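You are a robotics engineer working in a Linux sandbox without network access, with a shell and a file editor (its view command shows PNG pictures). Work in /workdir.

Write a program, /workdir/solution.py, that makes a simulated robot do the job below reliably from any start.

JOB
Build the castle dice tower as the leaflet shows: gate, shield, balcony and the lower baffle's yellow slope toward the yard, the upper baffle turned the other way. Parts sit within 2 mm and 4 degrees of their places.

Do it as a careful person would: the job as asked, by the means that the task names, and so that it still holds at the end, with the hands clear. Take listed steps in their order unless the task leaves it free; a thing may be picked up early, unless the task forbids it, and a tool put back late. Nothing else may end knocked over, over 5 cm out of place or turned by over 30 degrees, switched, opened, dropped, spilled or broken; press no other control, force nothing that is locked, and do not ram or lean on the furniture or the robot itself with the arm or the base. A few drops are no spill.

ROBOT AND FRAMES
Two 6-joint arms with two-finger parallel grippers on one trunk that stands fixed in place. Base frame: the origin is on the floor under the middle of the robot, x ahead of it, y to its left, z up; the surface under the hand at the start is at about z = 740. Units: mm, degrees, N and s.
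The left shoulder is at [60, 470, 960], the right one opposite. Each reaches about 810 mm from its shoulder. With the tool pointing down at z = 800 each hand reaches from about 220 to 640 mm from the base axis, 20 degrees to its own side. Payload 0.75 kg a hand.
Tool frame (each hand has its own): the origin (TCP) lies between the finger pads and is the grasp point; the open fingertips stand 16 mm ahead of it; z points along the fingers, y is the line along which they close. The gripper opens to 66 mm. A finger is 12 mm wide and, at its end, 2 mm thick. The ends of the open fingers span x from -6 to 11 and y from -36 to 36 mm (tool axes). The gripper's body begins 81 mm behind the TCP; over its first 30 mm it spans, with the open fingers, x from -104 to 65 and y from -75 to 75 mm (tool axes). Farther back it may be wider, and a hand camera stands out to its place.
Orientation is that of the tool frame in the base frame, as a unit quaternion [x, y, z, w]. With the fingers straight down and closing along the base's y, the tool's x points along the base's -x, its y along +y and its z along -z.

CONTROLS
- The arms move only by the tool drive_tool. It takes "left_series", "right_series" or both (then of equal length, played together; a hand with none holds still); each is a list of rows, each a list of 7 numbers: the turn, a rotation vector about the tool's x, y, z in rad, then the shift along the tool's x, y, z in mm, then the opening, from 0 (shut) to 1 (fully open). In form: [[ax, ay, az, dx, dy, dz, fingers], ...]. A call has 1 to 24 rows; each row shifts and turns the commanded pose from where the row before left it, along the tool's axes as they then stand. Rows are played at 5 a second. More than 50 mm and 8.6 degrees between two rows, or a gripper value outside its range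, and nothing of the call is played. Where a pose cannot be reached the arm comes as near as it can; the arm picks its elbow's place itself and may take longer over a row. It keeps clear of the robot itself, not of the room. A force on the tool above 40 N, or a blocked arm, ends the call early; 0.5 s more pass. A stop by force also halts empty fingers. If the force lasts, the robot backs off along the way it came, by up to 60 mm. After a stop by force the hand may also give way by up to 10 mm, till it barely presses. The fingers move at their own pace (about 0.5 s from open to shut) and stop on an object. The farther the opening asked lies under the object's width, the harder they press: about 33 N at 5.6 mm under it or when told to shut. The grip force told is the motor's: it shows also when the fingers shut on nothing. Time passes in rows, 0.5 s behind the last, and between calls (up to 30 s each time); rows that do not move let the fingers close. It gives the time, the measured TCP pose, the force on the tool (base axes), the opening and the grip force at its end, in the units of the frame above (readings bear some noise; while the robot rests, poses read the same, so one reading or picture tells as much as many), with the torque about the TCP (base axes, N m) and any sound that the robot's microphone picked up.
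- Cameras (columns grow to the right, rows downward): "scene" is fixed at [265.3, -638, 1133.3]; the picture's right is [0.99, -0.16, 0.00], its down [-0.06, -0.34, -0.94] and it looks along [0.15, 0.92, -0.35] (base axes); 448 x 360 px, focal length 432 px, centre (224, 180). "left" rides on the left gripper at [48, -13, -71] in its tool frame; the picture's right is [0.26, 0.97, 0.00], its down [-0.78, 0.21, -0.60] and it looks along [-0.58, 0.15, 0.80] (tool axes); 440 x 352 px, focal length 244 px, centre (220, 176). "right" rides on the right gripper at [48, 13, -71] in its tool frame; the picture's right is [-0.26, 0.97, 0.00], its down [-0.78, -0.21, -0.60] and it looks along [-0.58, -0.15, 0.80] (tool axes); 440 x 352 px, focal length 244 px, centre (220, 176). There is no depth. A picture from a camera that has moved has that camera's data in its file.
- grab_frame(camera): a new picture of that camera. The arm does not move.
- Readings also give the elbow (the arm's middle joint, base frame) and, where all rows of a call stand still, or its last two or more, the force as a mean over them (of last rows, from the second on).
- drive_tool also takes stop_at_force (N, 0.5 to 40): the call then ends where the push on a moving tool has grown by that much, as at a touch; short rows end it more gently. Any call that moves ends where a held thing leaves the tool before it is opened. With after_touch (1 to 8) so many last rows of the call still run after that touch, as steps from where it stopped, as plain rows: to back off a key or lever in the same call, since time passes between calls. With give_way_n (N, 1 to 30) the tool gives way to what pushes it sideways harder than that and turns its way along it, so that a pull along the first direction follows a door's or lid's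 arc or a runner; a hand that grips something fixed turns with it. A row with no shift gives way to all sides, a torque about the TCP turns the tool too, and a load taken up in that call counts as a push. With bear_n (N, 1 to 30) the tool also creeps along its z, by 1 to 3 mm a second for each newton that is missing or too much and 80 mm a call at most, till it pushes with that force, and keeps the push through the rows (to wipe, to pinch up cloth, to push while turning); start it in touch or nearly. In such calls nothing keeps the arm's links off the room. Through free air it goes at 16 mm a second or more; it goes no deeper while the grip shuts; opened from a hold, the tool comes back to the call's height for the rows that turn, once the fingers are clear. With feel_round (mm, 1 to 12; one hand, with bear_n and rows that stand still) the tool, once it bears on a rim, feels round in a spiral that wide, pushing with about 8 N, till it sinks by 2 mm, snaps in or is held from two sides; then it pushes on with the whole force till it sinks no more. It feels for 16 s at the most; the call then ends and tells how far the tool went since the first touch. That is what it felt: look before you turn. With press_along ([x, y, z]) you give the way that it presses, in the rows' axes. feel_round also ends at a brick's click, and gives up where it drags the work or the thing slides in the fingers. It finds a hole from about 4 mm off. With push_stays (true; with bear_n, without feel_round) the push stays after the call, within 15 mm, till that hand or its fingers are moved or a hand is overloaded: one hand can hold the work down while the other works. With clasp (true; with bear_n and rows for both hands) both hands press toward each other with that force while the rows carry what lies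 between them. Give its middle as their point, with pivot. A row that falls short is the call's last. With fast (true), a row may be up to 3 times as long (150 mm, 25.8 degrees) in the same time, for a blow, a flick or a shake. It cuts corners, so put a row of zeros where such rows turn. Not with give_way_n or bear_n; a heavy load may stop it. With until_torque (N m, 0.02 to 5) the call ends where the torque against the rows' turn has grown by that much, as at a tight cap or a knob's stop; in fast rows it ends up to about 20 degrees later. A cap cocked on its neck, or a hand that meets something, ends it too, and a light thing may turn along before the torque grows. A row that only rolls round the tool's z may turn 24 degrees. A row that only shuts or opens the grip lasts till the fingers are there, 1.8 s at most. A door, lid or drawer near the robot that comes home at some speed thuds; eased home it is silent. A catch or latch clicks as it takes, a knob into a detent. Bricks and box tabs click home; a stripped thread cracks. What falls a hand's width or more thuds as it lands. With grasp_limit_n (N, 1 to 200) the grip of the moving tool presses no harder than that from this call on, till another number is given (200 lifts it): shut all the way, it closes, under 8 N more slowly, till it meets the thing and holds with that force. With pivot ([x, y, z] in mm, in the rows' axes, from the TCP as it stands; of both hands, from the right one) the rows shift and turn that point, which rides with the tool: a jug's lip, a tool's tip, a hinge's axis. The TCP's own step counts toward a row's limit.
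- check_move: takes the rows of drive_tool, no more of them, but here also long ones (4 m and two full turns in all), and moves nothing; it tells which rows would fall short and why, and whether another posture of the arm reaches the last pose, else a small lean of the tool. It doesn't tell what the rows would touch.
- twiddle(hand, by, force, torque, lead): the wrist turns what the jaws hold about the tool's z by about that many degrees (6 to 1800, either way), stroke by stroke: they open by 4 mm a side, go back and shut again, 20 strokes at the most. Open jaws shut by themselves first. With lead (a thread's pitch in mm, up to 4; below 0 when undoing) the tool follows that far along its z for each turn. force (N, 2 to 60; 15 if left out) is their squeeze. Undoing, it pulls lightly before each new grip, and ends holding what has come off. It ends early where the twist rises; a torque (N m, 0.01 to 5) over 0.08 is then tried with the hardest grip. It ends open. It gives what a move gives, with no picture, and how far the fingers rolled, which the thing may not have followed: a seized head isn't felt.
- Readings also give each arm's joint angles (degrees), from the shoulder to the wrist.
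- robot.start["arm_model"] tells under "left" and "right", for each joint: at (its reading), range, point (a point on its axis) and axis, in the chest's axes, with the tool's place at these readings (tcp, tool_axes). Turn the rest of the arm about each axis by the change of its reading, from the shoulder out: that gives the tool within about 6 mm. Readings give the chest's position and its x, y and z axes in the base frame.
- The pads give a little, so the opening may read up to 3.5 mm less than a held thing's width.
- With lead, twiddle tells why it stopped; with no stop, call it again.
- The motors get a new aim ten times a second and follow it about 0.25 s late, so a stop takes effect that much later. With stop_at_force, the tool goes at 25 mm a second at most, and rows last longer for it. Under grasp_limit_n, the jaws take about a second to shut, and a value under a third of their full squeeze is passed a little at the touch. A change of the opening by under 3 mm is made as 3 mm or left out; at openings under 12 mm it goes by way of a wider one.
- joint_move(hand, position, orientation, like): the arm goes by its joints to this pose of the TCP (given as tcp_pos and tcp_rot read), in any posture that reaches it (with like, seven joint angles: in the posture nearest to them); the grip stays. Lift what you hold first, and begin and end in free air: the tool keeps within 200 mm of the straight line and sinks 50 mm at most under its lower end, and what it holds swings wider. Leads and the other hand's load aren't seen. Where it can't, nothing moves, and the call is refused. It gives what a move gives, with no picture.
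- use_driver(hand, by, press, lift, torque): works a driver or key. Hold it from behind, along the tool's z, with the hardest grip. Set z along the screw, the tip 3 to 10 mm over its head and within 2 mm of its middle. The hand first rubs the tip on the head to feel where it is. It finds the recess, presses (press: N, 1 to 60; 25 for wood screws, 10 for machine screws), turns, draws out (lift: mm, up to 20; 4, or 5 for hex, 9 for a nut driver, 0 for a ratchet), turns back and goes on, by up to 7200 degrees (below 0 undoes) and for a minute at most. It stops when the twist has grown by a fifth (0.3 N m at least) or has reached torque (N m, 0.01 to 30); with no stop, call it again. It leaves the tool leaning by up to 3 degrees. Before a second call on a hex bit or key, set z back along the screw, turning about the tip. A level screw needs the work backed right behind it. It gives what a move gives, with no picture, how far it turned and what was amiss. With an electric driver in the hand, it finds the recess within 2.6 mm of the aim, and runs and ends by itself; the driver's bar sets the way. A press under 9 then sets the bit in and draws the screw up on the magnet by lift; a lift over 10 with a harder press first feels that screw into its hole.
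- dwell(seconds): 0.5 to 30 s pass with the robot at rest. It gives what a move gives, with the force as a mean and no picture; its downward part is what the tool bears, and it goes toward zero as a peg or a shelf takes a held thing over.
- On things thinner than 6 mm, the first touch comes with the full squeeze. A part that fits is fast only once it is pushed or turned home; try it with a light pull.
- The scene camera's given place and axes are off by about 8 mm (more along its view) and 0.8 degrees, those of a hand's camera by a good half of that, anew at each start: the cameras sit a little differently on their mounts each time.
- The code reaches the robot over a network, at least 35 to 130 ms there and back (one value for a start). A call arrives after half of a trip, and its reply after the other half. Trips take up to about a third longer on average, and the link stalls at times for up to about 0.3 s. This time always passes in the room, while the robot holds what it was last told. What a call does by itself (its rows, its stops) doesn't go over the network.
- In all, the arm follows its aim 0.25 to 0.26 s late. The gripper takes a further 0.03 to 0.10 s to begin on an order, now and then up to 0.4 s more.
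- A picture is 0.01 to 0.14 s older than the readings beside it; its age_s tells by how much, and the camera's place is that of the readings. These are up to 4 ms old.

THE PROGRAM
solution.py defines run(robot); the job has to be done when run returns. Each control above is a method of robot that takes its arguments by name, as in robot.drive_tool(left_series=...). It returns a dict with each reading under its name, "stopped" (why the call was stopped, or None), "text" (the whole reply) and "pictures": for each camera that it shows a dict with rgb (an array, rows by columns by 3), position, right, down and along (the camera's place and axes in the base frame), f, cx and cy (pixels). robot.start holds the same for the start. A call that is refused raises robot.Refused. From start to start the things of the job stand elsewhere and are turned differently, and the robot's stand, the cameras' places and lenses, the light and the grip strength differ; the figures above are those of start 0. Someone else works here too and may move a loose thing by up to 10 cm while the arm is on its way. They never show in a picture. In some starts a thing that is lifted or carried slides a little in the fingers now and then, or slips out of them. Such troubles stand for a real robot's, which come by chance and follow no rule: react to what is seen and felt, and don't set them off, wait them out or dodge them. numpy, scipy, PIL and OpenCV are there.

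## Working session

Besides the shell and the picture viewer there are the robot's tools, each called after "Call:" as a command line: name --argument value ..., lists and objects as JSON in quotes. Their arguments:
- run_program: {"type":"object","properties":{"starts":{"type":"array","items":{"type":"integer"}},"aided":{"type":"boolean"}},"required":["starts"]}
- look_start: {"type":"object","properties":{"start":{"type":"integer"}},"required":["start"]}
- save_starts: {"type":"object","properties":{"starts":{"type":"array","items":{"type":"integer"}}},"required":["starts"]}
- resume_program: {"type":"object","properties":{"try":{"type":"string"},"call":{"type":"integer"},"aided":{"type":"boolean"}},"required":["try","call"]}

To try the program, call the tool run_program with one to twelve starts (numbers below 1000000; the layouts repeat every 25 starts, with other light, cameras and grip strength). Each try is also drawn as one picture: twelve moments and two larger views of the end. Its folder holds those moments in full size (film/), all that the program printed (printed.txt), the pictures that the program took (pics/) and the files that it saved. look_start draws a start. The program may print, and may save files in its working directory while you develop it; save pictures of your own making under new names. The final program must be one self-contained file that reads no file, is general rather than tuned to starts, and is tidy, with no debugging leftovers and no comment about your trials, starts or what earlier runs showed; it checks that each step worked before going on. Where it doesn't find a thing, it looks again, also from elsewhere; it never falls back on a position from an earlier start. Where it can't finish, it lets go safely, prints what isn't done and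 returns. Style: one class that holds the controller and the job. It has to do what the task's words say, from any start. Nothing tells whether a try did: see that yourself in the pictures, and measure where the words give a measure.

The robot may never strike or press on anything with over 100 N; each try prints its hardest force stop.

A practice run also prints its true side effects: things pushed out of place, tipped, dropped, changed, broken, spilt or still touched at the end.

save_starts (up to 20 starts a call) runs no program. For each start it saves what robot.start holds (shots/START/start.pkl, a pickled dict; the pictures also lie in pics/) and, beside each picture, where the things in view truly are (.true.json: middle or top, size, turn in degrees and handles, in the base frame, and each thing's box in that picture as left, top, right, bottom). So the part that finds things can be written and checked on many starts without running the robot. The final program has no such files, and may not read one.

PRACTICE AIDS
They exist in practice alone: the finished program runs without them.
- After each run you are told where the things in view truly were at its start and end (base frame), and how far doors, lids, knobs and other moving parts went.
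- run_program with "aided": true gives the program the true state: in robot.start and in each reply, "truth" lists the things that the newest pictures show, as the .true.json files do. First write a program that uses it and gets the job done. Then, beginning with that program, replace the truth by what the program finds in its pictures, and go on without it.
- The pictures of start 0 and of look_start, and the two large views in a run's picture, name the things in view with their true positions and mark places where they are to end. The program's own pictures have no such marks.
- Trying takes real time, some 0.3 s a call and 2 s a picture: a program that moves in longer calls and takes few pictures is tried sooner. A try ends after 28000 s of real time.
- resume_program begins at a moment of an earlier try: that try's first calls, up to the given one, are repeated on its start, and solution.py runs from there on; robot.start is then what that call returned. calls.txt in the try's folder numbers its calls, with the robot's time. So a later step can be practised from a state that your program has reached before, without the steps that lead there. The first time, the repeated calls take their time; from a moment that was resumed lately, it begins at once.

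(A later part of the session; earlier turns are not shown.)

```bash
cd /workdir && cat src/a_head.py src/b_shapes.py && cat t88.py t89.py
```

```text
"""Builds the castle dice tower with two arms and their hand cameras.

Parts are found by matching their shapes to the pictures. One Kalman filter holds the parts'
poses and the errors of both arms, so every look also calibrates the arm that took it.
Units are mm and degrees; a pose is a 4 x 4 matrix; a twist is a shift and a rotation vector.
"""
import heapq
import itertools
from types import SimpleNamespace as Bag

import cv2
import numpy as np
from scipy.ndimage import distance_transform_edt, map_coordinates
from scipy.optimize import minimize
from scipy.spatial import ConvexHull
from scipy.spatial.transform import Rotation


# ---------------------------------------------------------------- poses

def pose(position=(0, 0, 0), rotation=np.eye(3)):
    position, rotation = np.asarray(position, float), np.asarray(rotation)
    T = np.zeros(np.broadcast_shapes(position.shape[:-1], rotation.shape[:-2]) + (4, 4))
    T[..., :3, :3], T[..., :3, 3], T[..., 3, 3] = rotation, position, 1
    return T


def shift(x=0, y=0, z=0):
    return pose(np.stack(np.broadcast_arrays(x, y, z), -1))


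def turn(axis, degrees):
    i, j = {"x": (1, 2), "y": (2, 0), "z": (0, 1)}[axis]
    c, s = np.cos(np.radians(degrees)), np.sin(np.radians(degrees))
    T = np.zeros(np.shape(degrees) + (4, 4)) + np.eye(4)
    T[..., i, i], T[..., i, j], T[..., j, i], T[..., j, j] = c, -s, s, c
    return T


def inverse(T):
    back = np.swapaxes(T[..., :3, :3], -1, -2)
    return pose(-(back @ T[..., :3, 3:])[..., 0], back)


def apply(T, points):
    return np.asarray(points) @ np.swapaxes(T[..., :3, :3], -1, -2) + (T[..., None, :3, 3] if T.ndim > 2 else T[:3, 3])


def twist(d):
    return pose(d[..., :3], Rotation.from_rotvec(np.radians(d[..., 3:])).as_matrix())


def untwist(T):
    return np.concatenate([T[..., :3, 3], np.degrees(Rotation.from_matrix(T[..., :3, :3]).as_rotvec())], -1)


def heading(T):
    return np.degrees(np.arctan2(T[..., 1, 0], T[..., 0, 0]))


def wrap(degrees):
    return (degrees + 180) % 360 - 180


def norm(v):
    return np.linalg.norm(v, axis=-1)


# ---------------------------------------------------------------- shapes of the parts (front = -y)

GREEN, STONE, WOOD, YELLOW, BEIGE, RED, BLUE, FINGER = range(8)
A, B = 27, 33  # half width and half depth of a storey
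WALL, SKIRT, REBATE = 5.3, 2, 5.5  # thickness of its wall; thickness and height of the skirt that goes over the lip below
RIM_Y = 32.2  # place of the tower along the courtyard


def block(x0, x1, y0, y1, z0, z1, paint=STONE):
    return np.array(list(itertools.product((x0, x1), (y0, y1), (z0, z1))), float), paint


def ring(a, b, profile, paint=STONE, sides=range(4)):
    """Mitred walls round the half sizes a x b; the profile lists (inset, height)."""
    corners = [(-1, -1), (1, -1), (1, 1), (-1, 1), (-1, -1)]
    return [(np.array([(sx * (a - o), sy * (b - o), z) for sx, sy in corners[k:k + 2] for o, z in profile], float), paint)
            for k in sides]


def wall(a, b, thickness, z0, z1, paint=STONE, sides=range(4)):
    return ring(a, b, [(0, z0), (thickness, z0), (thickness, z1), (0, z1)], paint, sides)


def prism(axis, start, end, outline, paint):
    return np.array([np.insert(p, axis, s) for p in np.array(outline, float) for s in (start, end)]), paint


def lathe(x, y, profile, paint=STONE, facets=20):
    angles = np.arange(facets) * 2 * np.pi / facets
    return np.array([(x + r * np.cos(a), y + r * np.sin(a), z) for r, z in profile for a in angles]), paint


def lip(z, paint=STONE):
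    return ring(A, B, [(WALL, z), (2.3, z), (2.3, z + 3.4), (3.9, z + 5), (WALL, z + 5)], paint)


def storey(height, paint=STONE, sides=range(4)):
    return wall(A, B, SKIRT, 0, REBATE, paint, sides) + wall(A, B, WALL, REBATE, height, paint, sides) + lip(height, paint)


def part_pieces():
    """Each kind of part as a list of convex pieces (corner points, paint)."""
    gate, radius = storey(40, sides=(1, 2, 3)), 16.35
    for s in (-1, 1):
        gate += [block(s * radius, s * A, -B, WALL - B, REBATE, 40), block(s * radius, s * A, -B, SKIRT - B, 0, REBATE)]
    arch = [(radius * np.cos(a), 17 + radius * np.sin(a)) for a in np.linspace(0, np.pi, 7)]
    gate += [prism(1, -B, WALL - B, [u, v, (u[0], 40), (v[0], 40)], STONE) for u, v in zip(arch, arch[1:])]

    slope = [(y, z - d) for y, z in ((WALL - B, 21.6), (2.7, 7)) for d in (0, 2)]
    baffle = storey(16.2, WOOD) + [prism(0, WALL - A, A - WALL, slope, YELLOW)]

    emblem = [(-7.1, 24.1), (7.1, 24.1), (7.1, 12.7), (0, 4.1), (-7.1, 12.7)]
    shield = storey(28) + [prism(1, -B - 0.5, -B, emblem, RED)]

    balcony = storey(28) + [block(-14.2, 14.2, -42, -B, 5.4, 7.4, BLUE), block(-14.2, 14.2, -42, -39.65, 7.4, 15.7, BLUE)]
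    balcony += [block(s * 14.2, s * 11.85, -39.65, -B, 7.4, 15.7, BLUE) for s in (-1, 1)]

    ramp = [prism(0, -21.6, 21.6, [(-27.55, 0), (27.55, 0), (27.55, 30.7), (21.35, 30.7), (-27.55, 4.4)], BEIGE)]

    x, y, floor, merlon, pitch = 46.1, -74.1, 15.5, 4.1, 14.02
    yard = [block(-48, 48, -76, 76, 0, floor), block(-x, x, y, y + WALL, floor, 29)]
    yard += [block(m - merlon, m + merlon, y, y + WALL, 29, 34) for m in pitch * np.arange(-3, 4)]
    for s in (-1, 1):
        yard.append(block(s * x, s * (x - WALL), y + WALL, -8.1, floor, 29))
        yard += [block(s * x, s * (x - WALL), m - merlon, m + merlon, 29, 34) for m in pitch * np.arange(4) - 55.9]
    yard.append(block(WALL - x, x - WALL, y + WALL, -3.9, floor, floor + 0.2, GREEN))
    yard += [(points + [0, RIM_Y, 0], paint) for points, paint in lip(floor)]

    crown = wall(A, B, SKIRT, 0, 5.1) + wall(29, 35, 7.15, 5.1, 15)
    for s, along_x, along_y in ((-1, (-1, -1 / 3, 1 / 3, 1), (-1, 0, 1)), (1, (-1, -1 / 3, 1 / 3), (-1, 0))):
        crown += [block(k * 24.5 - 4.5, k * 24.5 + 4.5, s * 35, s * 30, 15, 21) for k in along_x]
        crown += [block(s * 29, s * 24, k * 16 - 4.5, k * 16 + 4.5, 15, 21) for k in along_y]
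    crown += [block(12.8, 29, 18.8, 35, 15, 21.9), lathe(20.9, 26.9, [(3.55, 21.9), (3.55, 29.1), (2.75, 29.9)])]

    turret = [lathe(0, 0, [(7.95, 0), (7.95, 20.9)]), lathe(0, 0, [(10, 20.9), (1.5, 35.7)], RED),
              lathe(0, 0, [(1.5, 35.7), (0.3, 41.3)], YELLOW, 6)]
    return dict(yard=yard, ramp=ramp, gate=gate, baffle=baffle, shield=shield, balcony=balcony, crown=crown, turret=turret)


def finger_pieces(side):
    blade = [(x, y, 16) for x in (-1.9, 8.1) for y in (0.1, 1.4)] + [(x, y, -40) for x in (-20.6, 19.6) for y in (4.9, 24.4)]
    knuckle = [(x, y, z) for y in (4.5, 28)
               for x, z in ((19.6, -40), (27, -48), (29, -55), (27, -61), (21, -66), (21, -81), (-22, -81), (-25, -55), (-20.6, -40))]
    return [(np.array(points) * [1, side, 1], FINGER) for points in (blade, knuckle)]


def make_model(pieces, spacing=1.5):
    """Face planes for ray casting, and points along every edge that can show."""
    m = Bag(points=[points for points, _ in pieces], paint=np.array([paint for _, paint in pieces]))
    planes, rows, first = [], [], 0
    for points in m.points:
        hull = ConvexHull(points)
        normals = hull.equations[:, :3]
        planes.append(hull.equations[np.unique(hull.equations.round(4) + 0.0, axis=0, return_index=True)[1]])
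        for f, k in np.ndindex(hull.neighbors.shape):
            g = hull.neighbors[f, k]
            if g > f and normals[f] @ normals[g] < 0.9999:
                i, j = np.delete(hull.simplices[f], k)
                n, edge = max(1, round(norm(points[i] - points[j]) / spacing)), len(rows)
                rows += [(edge, first + i, first + j, (s + 0.5) / n, *normals[f], *normals[g]) for s in range(n)]
        first += len(points)
    most = max(map(len, planes))
    m.planes = np.array([np.vstack([q] + [q[:1]] * (most - len(q))) for q in planes])
    m.corners = np.vstack(m.points)
    m.centre, m.half = (m.corners.max(0) + m.corners.min(0)) / 2, np.ptp(m.corners, axis=0) / 2

    rows = np.array(rows)
    (edge, i, j), share, n1, n2 = rows[:, :3].astype(int).T, rows[:, 3:4], rows[:, 4:7], rows[:, 7:]
    along = m.corners[j] - m.corners[i]
    p, along = m.corners[i] + share * along, along / norm(along)[:, None]
    around = []
    for a in np.arange(12) * np.pi / 6 + 0.13:
        probe = p + 0.05 * (np.cos(a) * n1 + np.sin(a) * np.cross(along, n1))
        within = (np.einsum("pkj,nj->npk", m.planes[:, :, :3], probe) + m.planes[:, :, 3] < 0).all(2)
        around.append(np.where(within, m.paint, -1).max(1))
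    around = np.array(around).T
    filled, smooth = (around >= 0).sum(1), (n1 * n2).sum(1) > 0.93
    two_paints = np.where(around >= 0, around, 99).min(1) != around.max(1)
    k = np.flatnonzero((filled < 12) & ((filled != 6) | two_paints | smooth))
    k = k[np.sort(np.unique(np.round(p[k] / 0.05).astype(int), axis=0, return_index=True)[1])]
    m.p, m.along, m.edge, m.n1, m.n2, m.smooth = p[k], along[k], edge[k], n1[k], n2[k], smooth[k]
    return m


def distance_to(model, points):
    """Distance from points (in the model's frame) to the model; 0 inside it."""
    if not hasattr(model, "distances"):
        model.low = model.corners.min(0) - 15.5
        cells = np.stack(np.meshgrid(*map(np.arange, model.low, model.corners.max(0) + 16), indexing="ij"), -1)
        empty = np.ones(cells.shape[:3], bool)
        for corners, planes in zip(model.points, model.planes):
            box = tuple(map(slice, (corners.min(0) - model.low).astype(int), (corners.max(0) - model.low + 2).astype(int)))
            empty[box] &= (cells[box] @ planes[:, :3].T + planes[:, 3] > 0.01).any(-1)
        model.distances = np.maximum(distance_transform_edt(empty) - 0.5, 0)
    cell = points - model.low
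    nearest = np.clip(np.rint(cell), 0, np.subtract(model.distances.shape, 1)).astype(int)
    return model.distances[tuple(np.moveaxis(nearest, -1, 0))] + 0.7 * np.maximum(norm(cell - nearest) - 0.9, 0)


def skin(model, spacing=16):
    """Points all over a model's hull."""
    corners = model.corners[ConvexHull(model.corners).vertices]
    points = np.vstack([corners, model.p, model.centre + model.half * np.mgrid[-1:1:5j, -1:1:7j, -1:-1:1j].reshape(3, -1).T])
    points = points[np.argsort(-norm((points - model.centre) / model.half), kind="stable")]
    return points[np.unique(np.floor((points - model.centre) / spacing), axis=0, return_index=True)[1]]


def resting_poses(kind):
    """How a part can lie on the table: upright, on its back, and in the other ways that it may land."""
    model = MODELS[kind]
    tumbles = [("x", -90), ("x", 90), ("x", 180), ("y", -90), ("y", 90)]
    tumbles = dict(yard=[], turret=[("x", -84), ("x", -120)], ramp=tumbles[:1]).get(kind, tumbles)
    turned = [turn(*tumble) @ pose(-model.centre) for tumble in tumbles]
    return [np.eye(4)] + [shift(z=-apply(T, model.corners)[:, 2].min()) @ T for T in turned]


def perches(kind):
    """How a dropped part can lie on something else: flat on the courtyard's base, or propped up at one side."""
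    tilted = [turn(axis, angle) @ rest for rest in RESTS[kind] for axis in "xy" for angle in (-20, 20)]
    return [shift(z=16) @ rest for rest in RESTS[kind]] + [shift(z=-apply(T, MODELS[kind].corners)[:, 2].min()) @ T for T in tilted]


def nearest_rest(kind, T):
    return max(RESTS[kind], key=lambda rest: rest[2, :3] @ T[2, :3])


def on_table(kind, T):
    """The pose in which a part at about the pose T comes to rest."""
    rest = nearest_rest(kind, T)
    spot = T @ inverse(rest)
    return shift(*spot[:2, 3], TABLE_Z) @ turn("z", heading(spot)) @ rest


def lies_flat(kind, T):
    return norm(untwist(inverse(on_table(kind, T)) @ T)) < 8


MODELS = {kind: make_model(pieces) for kind, pieces in part_pieces().items()}
SKINS = {kind: skin(model) for kind, model in MODELS.items()}
RESTS = {kind: resting_poses(kind) for kind in MODELS}
FINGERS = {side: make_model(finger_pieces(side)) for side in (1, -1)}


from t87 import *
from multiprocessing import Pool
def truth_off(tr):
    """offsets (x,y,yaw) of gate..turret in the yard frame, from rounded truth"""
    P=tposes(tr); Y=dict(P)['yard']; rows=[];b=[]
    def add(k,T,p,yaw=True):
        d=untwist(inverse(Y@shift(p[0],p[1]+32))@T); d[5]=(heading(inverse(Y)@T)+90)%180-90
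        M=np.array([[1,0,-np.radians(p[1])],[0,1,np.radians(p[0])],[0,0,1]])
        for i in range(2+yaw):
            rows.append(np.concatenate([M[i]*(j<=k) for j in range(8)])); b.append(d[[0,1,5]][i])
    add(0,Y,(0,-32))
    for k,(kind,place) in enumerate(STEPS[1:],1):
        for n,T in P:
            if n==kind and abs(T[2,3]-740-place[2,3])<3: add(k,T,(21,27) if k==7 else (0,0),k<7)
    if not any(n=='crown' and abs(T[2,3]-884)<3 for n,T in P): return None
    A=np.array(rows); S=np.zeros((24,24)); S[:3,:3]=np.eye(3)*9; S[3:,3:]=np.kron(np.eye(7)*0.24**2+0.12**2,np.eye(3))
    x=S@A.T@np.linalg.solve(A@S@A.T+np.eye(len(A))/12,b); o=x[3:].reshape(7,3).cumsum(0)
    o[6,:2]+=np.radians(o[6,2])*np.array([-27,21]); return o
def prep(a):
    run,k,cy,s,l=a; c,pic=getlook(run,k); t=truth_off(c.truth)
    if t is None: return None
    tw=c.tower; m=c.measure(pic,tw)
    if m.verdict!='found': print(a,m.verdict); return None
    T0=inverse(c.camera(pic))@tw.T; T=m.fit.T
    e=outline(pic,[(MODELS['yard'],T)]+[(MODELS[k],T@p) for k,p in STEPS]+pic.hand,[0,*range(2,9)])
    AX=shift(y=RIM_Y); return Bag(run=run,k=k,cy=cy,side=s,lean=l,t=t,mo=edge_motion(pic,e,T@AX),ev=evidence(pic,e,5),e=e,mean=untwist(inverse(T@AX)@T0@AX),T=T,rigid=m.offset,R=tw.T[:2,:2])
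if __name__=='__main__':
    J=[(d[5:],*s) for d in sorted(glob.glob('runs/04[67]_*')) for s in sides(d[5:])]
    pickle.dump([r for r in Pool(2).map(prep,J) if r],open('/tmp/side.pkl','wb'))
from t88 import *
R=pickle.load(open('/tmp/side.pkl','rb')); G={}
for r in R: G.setdefault((r.run,r.cy),[]).append(r)
def solve(rs,W,tilt,common=0.15,own=0.25,swell=0):
    n=len(rs); N=7*n+21; S=np.zeros((N,N)); S[:21,:21]=np.kron(np.eye(7)*own**2+common**2,np.eye(3)); S[21:,21:]=np.diag(np.tile([2,2,2,tilt,tilt,1,swell+1e-4],n)**2)
    prior=np.linalg.inv(S); mean=np.r_[np.zeros(21),*[np.r_[r.mean,0] for r in rs]]; d=np.zeros(N)
    As=[np.hstack([r.mo[:,[0,1,5]]*(r.e.thing>=k)[:,None] for k in range(2,9)]+[np.c_[r.mo,np.sign(r.e.hue[:,0])]*(q is r) for q in rs]) for r in rs]
    for width in (1.5,1.2,0.9,0.7):
        I,p=prior.copy(),prior@mean
        for r,A in zip(rs,As):
            at,found=nearest_peaks(*r.ev,A@d,width); w=A.T*(found*r.e.weight/W); I+=w@A; p+=w@at
        d=np.linalg.solve(I,p)
    o=d[:21].reshape(7,3).cumsum(0); o[6,:2]+=np.radians(o[6,2])*np.array([-27,21]); return o
def score(leans,*a,**k):
    E=np.array([solve([r for r in g if r.lean in leans],*a,**k) for g in G.values()]); T=np.array([g[0].t for g in G.values()]); D=E-T
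    print(leans,a,k,'crown',D[:,5].mean(0),D[:,5].std(0),'turret',D[:,6,:2].mean(0),D[:,6,:2].std(0),'slope',((E[:,5]*T[:,5]).sum(0)/(E[:,5]**2).sum(0)))
    return E,T
if __name__=='__main__':
  print(len(G),np.array([g[0].t for g in G.values()])[:,5].std(0))
  for leans in ((10,),(20,),(30,),(42,45),(10,30),(10,20,30,42)):
    for W,tilt in((20,0.1),(5,0.05),(5,0.2),(5,1)): score(leans,W,tilt)
```

```bash
cd /workdir && cat src/c_kin.py src/d_vis.py
```

```text
# ---------------------------------------------------------------- arm geometry

TABLE_Z = 740
STAND_EDGE = (186, 835)  # x and z of the front edge of the slab that carries the arms
UPPER_ARM, FOREARM, HAND, CRANK = 305.9, 300.0, 199.7, 11.31
SHOULDERS = {"left": np.array([60, 470, 960.0]), "right": np.array([60, -470, 960.0])}
JOINT_MIN = np.array([-120, -103, 18, -110, 8, -174])
JOINT_MAX = np.array([120, 70, 175, 110, 125, 174])
DOWN = turn("y", 180)
PADS = shift(3, 0, 12)  # where the fingers touch a part, in the tool frame


def links(side, q):
    """Poses of elbow, wrist and tool for the joint angles q."""
    q = np.moveaxis(np.asarray(q, float), -1, 0)
    elbow = pose(SHOULDERS[side]) @ turn("z", q[0]) @ turn("y", q[1] + CRANK) @ shift(z=UPPER_ARM)
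    wrist = elbow @ turn("y", q[2] - CRANK) @ shift(z=FOREARM)
    return elbow, wrist, wrist @ turn("z", q[3]) @ turn("y", q[4]) @ turn("z", q[5]) @ shift(z=HAND)


def joints_for(side, T):
    """Joint angles for the tool pose T, elbow up; NaN where it is out of reach."""
    x, y, z = np.moveaxis(T[..., :3, 3] - HAND * T[..., :3, 2] - SHOULDERS[side], -1, 0)
    r = np.hypot(x, y)
    d = np.hypot(r, z)
    d = np.where(d < UPPER_ARM + FOREARM, d, np.nan)
    upper = np.arctan2(r, z) - np.arccos(np.clip((UPPER_ARM ** 2 + d * d - FOREARM ** 2) / (2 * UPPER_ARM * d), -1, 1))
    fore = np.degrees(np.arctan2(r - UPPER_ARM * np.sin(upper), z - UPPER_ARM * np.cos(upper)))
    swing, lift = np.degrees(np.arctan2(y, x)), np.degrees(upper) - CRANK
    M = turn("y", -fore) @ turn("z", -swing) @ T
    wrist = np.arctan2(M[..., 1, 2], M[..., 0, 2]), np.arccos(np.clip(M[..., 2, 2], -1, 1)), np.arctan2(M[..., 2, 1], -M[..., 2, 0])
    return np.stack([swing, lift, fore - lift, *np.degrees(wrist)], -1)


def within_limits(q, spare=0):
    return ((q > JOINT_MIN + spare) & (q < JOINT_MAX - spare)).all(-1)


def bending(q, errors):
    """How far the joints truly are from their readings: fixed offsets and sag under the arm's weight."""
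    upper, fore = np.sin(np.radians(q[..., 1] + CRANK)), np.sin(np.radians(q[..., 1] + q[..., 2]))
    hand = np.sin(np.radians(q[..., 1] + q[..., 2] + q[..., 4]))
    load = np.stack([0 * hand, upper + 0.7 * fore + 0.2 * hand - 1, fore + 0.3 * hand - 1, 0 * hand, hand, 0 * hand], -1)
    return errors[..., :6] + errors[..., 6:12] * load


def true_tool(side, q, errors):
    """Tool pose at the readings q, given the arm's errors: offsets, sag, place of shoulder and of fingers."""
    base = pose(SHOULDERS[side]) @ twist(errors[..., 12:18]) @ pose(-SHOULDERS[side])
    return base @ links(side, q + bending(q, errors))[2] @ twist(errors[..., 18:])


def readings_for(side, T, errors):
    """Inverse of true_tool."""
    base = pose(SHOULDERS[side]) @ twist(errors[12:18]) @ pose(-SHOULDERS[side])
    q = joints_for(side, inverse(base) @ T @ inverse(twist(errors[18:])))
    return q - bending(q - bending(q, errors), errors)


def hand_points(gap):
    """Balls (tool frame; x, y, z, radius) that cover the fingers, the camera and the gripper's body."""
    balls = [(54, y, -80, 24) for y in (-13, 13)] + [(0, 0, z, 58) for z in (-140, -170, -200)]
    balls += [(x, y, -81, 9) for x in np.linspace(-104, 65, 10) for y in np.linspace(-75, 75, 9)]
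    balls += [(x, y, -115, 9) for x in np.linspace(-104, 65, 5) for y in np.linspace(-75, 75, 5)]
    for z in (16, 12, 8, 4, 0, -5, -10, -16, -24, -34, -46, -62):
        s = (16 - max(z, -46)) / 56
        balls += [(x, side * (gap / 2 + y), z, 2.5 + 3 * s) for side in (1, -1)
                  for x in np.linspace(-2.5 - 18.7 * s, 8.5 + 11.5 * s, 3) for y in (4.8 * s, 2 + 23 * s)]
    return np.array(balls)


def can_open(kind, grip):
    """Whether the opened fingers stand clear of the part that they held."""
    balls = hand_points(grip.opening)
    return (distance_to(MODELS[kind], apply(inverse(grip.held), balls[:, :3])) > balls[:, 3]).all()


def make_grips(rows):
    """Ways to hold a part, each from the fingertips' middle in the part's frame and the tool's heading and lean.

    A grip with skew or roll comes at the part askew; the closing fingers then turn the part into line.
    """
    x, y, z, yaw, lean, skew, roll, width, opening, cost = np.array(rows, float).T
    leaning = DOWN @ turn("y", lean)
    held = inverse(shift(x, y, z) @ turn("z", yaw) @ leaning @ shift(-3, 0, -16))
    approach = shift(x, y, z) @ turn("z", yaw + skew) @ leaning @ turn("x", roll) @ shift(-3, 0, -16)
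    cost += np.abs(lean) / 10 + np.abs(skew) / 5 + np.abs(roll) / 4 + 3 * (roll != 0)
    return [Bag(held=h, approach=a, width=w, opening=o, cost=c) for h, a, w, o, c in zip(held, approach, width, opening, cost)]


def both_ways(*values):
    return sorted({0, *values, *np.negative(values)})


LEANS = both_ways(15, 25, 33, 40, 45, 49, 53, 56)
# Grips across a part: place along it, height of the fingertips and width.
ACROSS = dict(gate=(0, 22, 54), baffle=(0, 5, 54), shield=(0, 12, 54), balcony=(0, 12, 54), crown=(0, 9, 58),
              ramp=(15, 9, 43), turret=(0, 10, 18))
# Height of the fingertips when they pinch a wall.
PINCH = dict(yard=20, gate=34, baffle=8, shield=19, balcony=19, crown=9)


def fitting_grips(kind):
    """Upright or nearly upright grips across a part, as used to put it on the tower."""
    y, z, width = ACROSS[kind]
    yaws = range(0, 360, 30) if kind == "turret" else (90, 270)
    return make_grips([(0, y, z + abs(lean) / 10, yaw, lean, 0, 0, width, min(66, width + 20), 0)
                       for lean in (0, 12, -12) for yaw in yaws])


def moving_grips(kind):
    """All grips for moving a part about the table: across it or on a wall, upright or leaning for reach."""
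    thickness = 7 if kind == "crown" else 5
    a, b = 22 + thickness / 2, 28 + thickness / 2
    walls = [(-43.7, -31, 90), (43.7, -31, 90), (0, -71.7, 0)] if kind == "yard" else [(a, 0, 90), (-a, 0, 90), (0, b, 0), (0, -b, 0)]
    pinches, rows = list(itertools.product(both_ways(7, 14), both_ways(12, 22, 30), [0])), []
    if kind != "yard":
        pinches += [(along, 0, roll) for along in both_ways(8) for roll in both_ways(20, 28, 36, 42) if roll]
    for lean, flip in itertools.product(LEANS, (0, 180)):
        lowest = 4 + 6 * abs(np.sin(np.radians(lean)))
        if kind in PINCH:
            z = max(PINCH[kind], lowest + 16 * (kind == "yard"))
            for x, y, yaw in walls:
                rows += [(x + along * (not yaw), y + along * bool(yaw), max(z, 13 * bool(roll)), yaw + flip, lean, skew, roll,
                          thickness, 24, 2 + abs(along) / 30) for along, skew, roll in pinches]
        if kind == "turret":
            z = 17 - 8 * np.cos(np.radians(2 * lean))
            rows += [(0, 0, z, yaw + flip, lean, 0, 0, 18, 40, 0) for yaw in range(0, 180, 15)]
        elif kind == "ramp":
            rows += [(0, y, max(9, lowest + 0.55 * abs(roll)), 90 + flip, lean, skew, roll, 43, 66, abs(y - 15) / 30)
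                     for y in (8, 15, 21) for skew in both_ways(12, 22, 30) for roll in both_ways(12, 20)]
        elif kind != "yard":
            _, z, width = ACROSS[kind]
            rows += [(0, y, max(z, lowest), 90 + flip, lean, skew, 0, width, 66, abs(y) / 30)
                     for y in both_ways(10, 18) for skew in both_ways(66 - width)]
    return make_grips(rows)


def tumbling_grips(kind):
    """Grips for a fallen part: across its middle from all round, and across the height of a side wall."""
    y, _, width = ACROSS[kind]
    z = dict(gate=22, shield=15, balcony=15, turret=21).get(kind, 11)
    ways = [(shift(0, y, z) @ turn("z", 90) @ turn("y", lean), width) for lean in range(0, 360, 5)]
    if kind in PINCH:
        height = 21 if kind == "crown" else 2 * MODELS[kind].half[2]
        ways += [(shift(19 * side, 0, height / 2) @ turn("z", 90 * side + lean) @ turn("x", -90), height - 1)
                 for side in (1, -1) for lean in (0, 20, -20)]
    depth = 4.5 if kind == "turret" else 2.5
    tools = [(T @ turn("z", flip) @ shift(-3, 0, depth - 16), width) for T, width in ways for flip in (0, 180)]
    return [Bag(held=inverse(T), approach=T, width=width, opening=min(66, width + 20), cost=0) for T, width in tools]


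STOCK = dict(yard=1, ramp=1, gate=1, baffle=2, shield=1, balcony=1, crown=1, turret=1)
FITTING_GRIPS = {kind: fitting_grips(kind) for kind in ACROSS}
MOVING_GRIPS = {kind: moving_grips(kind) for kind in STOCK}
TUMBLING_GRIPS = {kind: tumbling_grips(kind) + MOVING_GRIPS[kind] for kind in ACROSS}
# Places behind a corner of the ramp from which the opening fingers push it round.
NUDGES = make_grips([(x, 48, 12, flip, lean, skew, 0, 12, 12, 0)
                     for x in (17, -17) for flip in (0, 180) for lean in LEANS for skew in both_ways(12, 22, 32, 42)])


# ---------------------------------------------------------------- pictures
# A "scene" is a list of (model, pose in the camera's frame).

# Per paint: brightness, green against red, blue against both; logarithmic and relative to the table.
TINTS = np.array([[-0.2, 0.02, -0.02], [-0.25, -0.3, -0.055], [-0.8, -0.6, -0.52], [0.05, -0.49, -0.92], [0.25, -0.38, -0.25],
                  [-0.55, -1.15, -0.55], [-0.75, 0.12, 0.62], [-1.4, -0.3, -0.05]])
TINT_SPREAD = np.array([[0.8, 0.07, 0.07], [0.8, 0.065, 0.06], [0.45, 0.1, 0.14], [0.35, 0.08, 0.17], [0.4, 0.06, 0.06],
                        [0.5, 0.22, 0.16], [0.6, 0.2, 0.2]])


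RGB_TO_TINT = np.array([[1 / 3, -1, -0.5], [1 / 3, 1, -0.5], [1 / 3, 0, 1]], np.float32)


def log_colours(rgb):
    return np.log(np.asarray(rgb, np.float32) + 6) @ RGB_TO_TINT


def table_colour(shots):
    colours = np.concatenate([log_colours(shot["rgb"]).reshape(-1, 3) for shot in shots])
    colours = colours[(colours[:, 0] > 4.2) & (colours[:, 1] > 0.15) & (colours[:, 2] < 0.3)]
    return np.median(colours, 0).astype(np.float32)


def make_picture(shot, table):
    """A picture with its colours taken relative to the table's, and each pixel's odds for each paint."""
    rgb = np.asarray(shot["rgb"], np.float32)
    soft = cv2.GaussianBlur(log_colours(rgb) - table, (0, 0), 0.6)
    odds = np.stack([(1 + (((soft - mean) / spread) ** 2).sum(-1) / 4) ** -3.5 for mean, spread in zip(TINTS, TINT_SPREAD)])
    odds /= odds.sum(0)
    odds[BEIGE] += 0.85 * odds[STONE] * (soft[..., 0] > 0.15)  # strong light washes beige out to white
    return Bag(rgb=rgb, odds=odds.astype(np.float32), f=float(shot["f"]),
               middle=np.array([shot["cx"], shot["cy"]]) - 0.5, size=np.array(rgb.shape[1::-1]))


def project(pic, points):
    return points[..., :2] / points[..., 2:] * pic.f + pic.middle


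def rays(pic, pixels):
    return np.concatenate([(pixels - pic.middle) / pic.f, np.ones(np.shape(pixels)[:-1] + (1,))], -1)


def cast(pic, scene, pixels):
    """What shows at these pixels: inverse depth, index in the scene, paint and surface normal."""
    ray = rays(pic, pixels).T.astype(np.float32)
    n = len(pixels)
    near, who, paint, normal = np.zeros(n, np.float32), np.full(n, -1), np.full(n, GREEN), np.zeros((n, 3))
    for k, (m, T) in enumerate(scene):
        normals = m.planes[:, :, :3] @ T[:3, :3].T
        offsets = m.planes[:, :, 3] - normals @ T[:3, 3]
        facing = offsets > 0
        slopes = (-normals / np.where(np.abs(offsets) < 1e-6, -1e-6, offsets)[:, :, None]).astype(np.float32)
        corners, starts = apply(T, m.corners), np.cumsum([0] + [len(p) for p in m.points[:-1]])
        flat = corners[:, :2] / np.maximum(corners[:, 2:], 1e-3)
        ahead = np.minimum.reduceat(corners[:, 2], starts)[:, None] > 1
        low = np.where(ahead, np.minimum.reduceat(flat, starts), -9)
        high = np.where(ahead, np.maximum.reduceat(flat, starts), 9)
        some = (low < ray[:2].max(1, initial=-9)).all(1) & (high > ray[:2].min(1, initial=9)).all(1) & facing.any(1)
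        for j in np.flatnonzero(some):
            s = np.flatnonzero((ray[0] > low[j, 0]) & (ray[0] < high[j, 0]) & (ray[1] > low[j, 1]) & (ray[1] < high[j, 1]))
            crossing = slopes[j] @ ray[:, s]
            front = crossing[facing[j]]
            entry = front.min(0)
            hit = (entry > crossing[~facing[j]].max(0, initial=0)) & (entry > near[s])
            s = s[hit]
            near[s], who[s], paint[s] = entry[hit], k, m.paint[j]
            normal[s] = normals[j, facing[j]][front[:, hit].argmin(0)]
    return near, who, paint, normal


def grid(low, high, step):
    return np.stack(np.meshgrid(np.arange(low[0], high[0], step), np.arange(low[1], high[1], step)), -1)


def covered(pic, scene, grow=7):
    """Mask of the pixels where the scene shows anything but green, a little grown."""
    pixels = grid((1.5, 1.5), pic.size, 4)
    hit = (cast(pic, scene, pixels.reshape(-1, 2))[2] != GREEN).reshape(pixels.shape[:2]).astype(np.uint8)
    return cv2.dilate(cv2.resize(hit, tuple(pic.size), interpolation=cv2.INTER_NEAREST), np.ones((grow, grow), np.uint8)) > 0


def share_in_view(pic, points, hidden):
    return map_coordinates(1.0 - hidden, project(pic, points).T[::-1], order=0).mean()


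def select(bag, keep):
    return Bag(**{name: values[keep] for name, values in vars(bag).items()})


def outline(pic, scene, wanted):
    """Visible edge points of the wanted things, with the change of colour expected across each."""
    found = []
    for k in wanted:
        m, T = scene[k]
        points = apply(T, m.p)
        f1, f2 = (((n @ T[:3, :3].T) * points).sum(1) < 0 for n in (m.n1, m.n2))
        i = np.flatnonzero(np.where(m.smooth, f1 != f2, f1 | f2) & (points[:, 2] > 15))
        found.append((np.full(len(i), k), i, m.edge[i] + 100000 * k, m.smooth[i], points[i], m.along[i] @ T[:3, :3].T))
    e = Bag(**dict(zip(("thing", "index", "edge", "smooth", "point", "along"), map(np.concatenate, zip(*found)))))
    e.pixel = project(pic, e.point)
    tangent = project(pic, e.point + e.along) - e.pixel
    e.normal = tangent[:, ::-1] * [-1, 1] / (norm(tangent)[:, None] + 1e-9)
    e.weight = np.minimum(1.5 * norm(tangent), 3)
    e = select(e, ((e.pixel > 3) & (e.pixel < pic.size - 4)).all(1))

    offsets = (-0.05, 0.05, -1, 1, -4, 4)
    near, _, paint, normal = (x.reshape(len(offsets), len(e.pixel), *x.shape[1:])
                              for x in cast(pic, scene, np.concatenate([e.pixel + o * e.normal for o in offsets])))
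    e.hue = TINTS[paint[3], 1:] - TINTS[paint[2], 1:]
    e.light = np.where(paint[2] == paint[3], (normal[3] - normal[2]) @ pic.up, 0)
    e.against_room = (paint[2:4] == GREEN).any(0) & (e.point @ pic.up > -0.25 * norm(e.point))
    e.paler = np.isin(paint[2:4], (STONE, BEIGE)).all(0) * np.sign(paint[3] - paint[2])
    step = np.abs(1 / np.maximum(near[2], 1e-4) - 1 / np.maximum(near[3], 1e-4))
    shows = (paint[2] != paint[3]) | (norm(normal[2] - normal[3]) > 0.3) | (step > 2.5)
    e.weight *= np.where(paint[2] != paint[3], 1.5, 0.4 + 0.8 * np.minimum(np.abs(e.light), 1))
    in_front = np.maximum(near[0], near[1]) < 1 / (e.point[:, 2] - 0.6 - 3 * e.smooth)
    return select(e, shows & in_front & ~(paint[2:] == FINGER).any(0))


def evidence(pic, e, reach):
    """For offsets along each edge point's normal: how well an edge there suits, and its raw strength."""
    offsets = np.arange(-reach - 0.5, reach + 0.51, 0.5)
    at = (e.pixel[:, None] + offsets[:, None] * e.normal[:, None]).astype(np.float32)
    values = cv2.remap(pic.rgb, at[..., 0], at[..., 1], cv2.INTER_LINEAR, borderMode=cv2.BORDER_REPLICATE)
    level = cv2.GaussianBlur(values, (0, 1), 8, borderType=cv2.BORDER_REPLICATE) + 6
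    single = (values[:, 2:] - values[:, :-2]) / level[:, 1:-1] @ RGB_TO_TINT
    slope, count = single.copy(), np.ones(len(single))
    for s in (1, 2):
        same = (e.edge[s:] == e.edge[:-s]) & (e.index[s:] - e.index[:-s] == s) & (e.hue[s:] == e.hue[:-s]).all(1)
        for mine, other in ((slice(s, None), slice(-s)), (slice(-s), slice(s, None))):
            slope[mine] += single[other] * same[:, None, None]
            count[mine] += same
    slope /= count[:, None, None]
    contrast = norm(e.hue)[:, None]
    by_hue = 3 * np.maximum(np.einsum("ntc,nc->nt", slope[..., 1:], e.hue), 0) / np.maximum(contrast, 0.25) ** 2
    by_hue += 3 * np.maximum(slope[..., 0] * e.paler[:, None], 0)
    wrong_way = slope[..., 0] * e.light[:, None] < 0
    by_light = 6 * np.abs(slope[..., 0]) * np.where(wrong_way & (np.abs(e.light) > 0.5)[:, None], 0.25, 1)
    strength = np.where(contrast > 0, np.maximum(by_hue, 0.6 * by_light * e.against_room[:, None]), by_light).astype(np.float32)
    top = np.maximum(cv2.dilate(strength, np.ones((1, 5), np.uint8)), 1e-6)
    return offsets[1:-1], strength ** 2 / top / (top + 0.5), strength


def edge_motion(pic, e, T):
    """How the edge points move along their normals for a twist of the frame T."""
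    pull = np.c_[e.normal, -(e.normal * e.point[:, :2]).sum(1) / e.point[:, 2]] * (pic.f / e.point[:, 2:])
    return np.c_[pull @ T[:3, :3], np.radians(np.cross(e.point - T[:3, 3], pull) @ T[:3, :3])]


def search(offsets, score, motion, weight, cov):
    """The twist that best puts the edges on the evidence, by annealed sampling from its prior."""
    rng = np.random.default_rng(0)
    root = np.linalg.cholesky(cov)
    rows = rng.permutation(len(motion))[:350]
    motion, weight = motion[rows] @ root, weight[rows] / weight[rows].sum()
    gains, axes = np.linalg.eigh((motion.T * weight) @ motion)
    best = np.zeros((1, 6))
    for blur, spread, count, keep in ((3.2, 99, 1200, 40), (2, 1.5, 1000, 24), (1.2, 0.7, 700, 12), (0.6, 0.35, 400, 1)):
        table = cv2.GaussianBlur(score[rows], (0, 1), blur)
        table[:, [0, -1]] = table.mean(1, keepdims=True)
        steps = rng.standard_normal((count, 6)) * np.minimum(1, spread / np.sqrt(np.maximum(gains, 1e-9)))
        z = np.vstack([best, best[rng.integers(len(best), size=count)] + steps @ axes.T])
        cells = np.clip(np.rint((z @ motion.T - offsets[0]) * 2), 0, len(offsets) - 1).astype(int)
        merit = table[np.arange(len(rows)), cells] @ weight - 0.004 * (z * z).sum(1)
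        best = z[np.argsort(-merit)[:keep]]
    return root @ best[0]


def nearest_peaks(offsets, score, strength, expected, width):
    pull = score * np.exp(-0.5 * ((offsets - expected[:, None]) / width) ** 2)
    pull = pull[:, 1:-1] * (strength[:, 1:-1] >= np.maximum(strength[:, 2:], strength[:, :-2]))
    rows, i = np.arange(len(pull)), pull.argmax(1)
    a, b, c = (strength[rows, i + k] for k in range(3))
    return offsets[i + 1] + 0.25 * np.clip((a - c) / np.minimum(a - 2 * b + c, -1e-6), -1, 1), pull[rows, i]


def fit(pic, members, T, others, cov):
    """Moves a rigid group of (model, pose in the group) from the pose T onto the picture's edges.

    Gives the new pose, the share of edges found, and the normal equations of the edges alone.
    """
    start, wanted = T, range(len(members))
    for narrowing in (1, 0.25, 0.06):
        e = outline(pic, [(m, T @ place) for m, place in members] + others, wanted)
        if e.weight.sum() < 25:
            return None
        motion = edge_motion(pic, e, T)
        spread = np.sqrt(narrowing * np.einsum("ni,ij,nj->n", motion, cov, motion).max())
        offsets, score, strength = evidence(pic, e, int(np.clip(2.5 * spread, 4, 36)))
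        d = search(offsets, score, motion, e.weight, cov * narrowing) if spread > 0.8 else np.zeros(6)
        prior = np.linalg.inv(cov)
        for width in (1.2, 0.9, 0.7):
            at, found = nearest_peaks(offsets, score, strength, motion @ d, width)
            weighted = motion.T * (found * e.weight / 4)
            info, pull = weighted @ motion, weighted @ at
            d = np.linalg.solve(info + prior, pull - prior @ untwist(inverse(start) @ T))
        T = T @ twist(d)
    return Bag(T=T, quality=found @ e.weight / e.weight.sum(), length=e.weight.sum(), info=info, pull=pull - info @ d)


def paint_match(pic, scene, hidden, reach=0, mercy=0):
    """Slides the scene's paints over the picture by up to reach pixels; a wrong paint counts for `mercy`.

    Gives the best shift, the area explained there, and the visible and whole areas (pixels).
    """
    corners = np.vstack([apply(T, m.corners) for m, T in scene])
    nothing = Bag(shift=np.zeros(2), score=0, visible=0, area=1)
    if corners[:, 2].max() < 30:
        return nothing
    corners = project(pic, np.maximum(corners, [-np.inf, -np.inf, 1]))
    low, high = np.maximum(corners.min(0), -reach - 60), np.minimum(corners.max(0), pic.size + reach + 60)
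    if (high - low).min() < 3:
        return nothing
    step = max(1, np.sqrt((high - low).prod()) / 45)
    pixels = grid(low, high, step)
    paints = cast(pic, scene, pixels.reshape(-1, 2))[2].reshape(pixels.shape[:2])
    pad = int(np.ceil(reach / step))
    at = (low + step * grid((-pad, -pad), np.add(paints.shape[::-1], pad), 1)).astype(np.float32)
    shown = cv2.remap((~hidden).astype(np.float32), at[..., 0], at[..., 1], cv2.INTER_NEAREST)
    scores = np.zeros((2 * pad + 1, 2 * pad + 1), np.float32)
    for paint in set(np.unique(paints)) - {GREEN}:
        gain = (1 - mercy) * pic.odds[paint] + mercy - (1 + mercy) * pic.odds[GREEN]
        gain = cv2.remap(gain, at[..., 0], at[..., 1], cv2.INTER_LINEAR)
        scores += cv2.matchTemplate(gain * shown, (paints == paint).astype(np.float32), cv2.TM_CCORR)
    row, column = np.unravel_index(scores.argmax(), scores.shape)
    solid = paints != GREEN
    visible = (shown[row:row + len(solid), column:column + solid.shape[1]] * solid).sum()
    return Bag(shift=step * np.array([column - pad, row - pad]), score=scores.max() * step ** 2,
               visible=visible * step ** 2, area=max(1, solid.sum()) * step ** 2)


def slid(pic, T, centre, pixels):
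    """The pose T, moved across the picture so that the point centre shifts by so many pixels."""
    return shift(*(pixels * apply(T, centre)[2] / pic.f)) @ T


def nominal_mount(side):
    s = 1 if side == "left" else -1
    axes = [[0.256 * s, 0.9667, 0], [-0.7757, 0.2054 * s, -0.5968], [-0.5769, 0.1528 * s, 0.8024]]
    return pose((48, -13 * s, -71), Rotation.from_matrix(np.transpose(axes)).as_matrix())


def finger_scene(mount, gap):
    return [(model, inverse(mount) @ shift(y=side * gap / 2)) for side, model in FINGERS.items()]


def find_mount(pic, side, gap):
    """Pose of a hand's camera in its tool frame, from the outline of the fingers."""
    nominal = nominal_mount(side)
    points, ahead = [], []
    for flip in ([1, 1, 1], [1, -1, 1]):
        for a, b, n in (((-1.9, 0.1, 16), (-14, 3.2, -20), 25), ((-1.9, 0.1, 16), (8.1, 0.1, 16), 7),
                        ((8.1, 1.4, 16), (14.5, 14.2, -15), 25)):
            line = np.linspace(a, b, n) + [0, gap / 2, 0]
            points.append(line * flip)
            ahead.append((line + 0.01 * np.subtract(b, a)) * flip)
    points, ahead = np.vstack(points), np.vstack(ahead)
    core = np.array([3, gap / 2 + 6, -10]) * np.c_[np.ones(len(points)), np.sign(points[:, 1]), np.ones(len(points))]

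    def cost(d, image, width):
        d = np.r_[d, np.zeros(6 - len(d))] * [1, 1, 1, 0.06, 0.06, 0.06]
        pixel, further, inner = project(pic, apply(inverse(nominal @ twist(d)), np.array([points, ahead, core])))
        normal = (further - pixel)[:, ::-1] * [-1, 1] / norm(further - pixel)[:, None]
        normal *= np.sign(((pixel - inner) * normal).sum(1))[:, None]
        out, within = (map_coordinates(image, (pixel + o * normal).T[::-1], order=1, mode="nearest") for o in (width, -width))
        return -np.tanh(out - within).mean() + 0.0005 * ((d[:3] / 6) ** 2).sum() + 0.002 * ((d[3:] / 0.4) ** 2).sum()

    d = np.zeros(3)
    for width, method, count in ((16, "Powell", 3), (6, "Powell", 3), (2.5, "Powell", 3), (1, "BFGS", 6)):
        image = cv2.GaussianBlur(log_colours(pic.rgb)[..., 0], (0, 0), 0.7 * width)
        d = minimize(cost, np.r_[d, np.zeros(count - len(d))], args=(image, width), method=method).x
    return nominal @ twist(d * [1, 1, 1, 0.06, 0.06, 0.06])


def on_map(values, points):
    column, row = np.moveaxis(np.nan_to_num((points[..., :2] - MAP_LOW) / CELL + 0.5).clip(0, 9999).astype(int), -1, 0)
    return values[np.minimum(row, len(values) - 1), np.minimum(column, values.shape[1] - 1)]
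```

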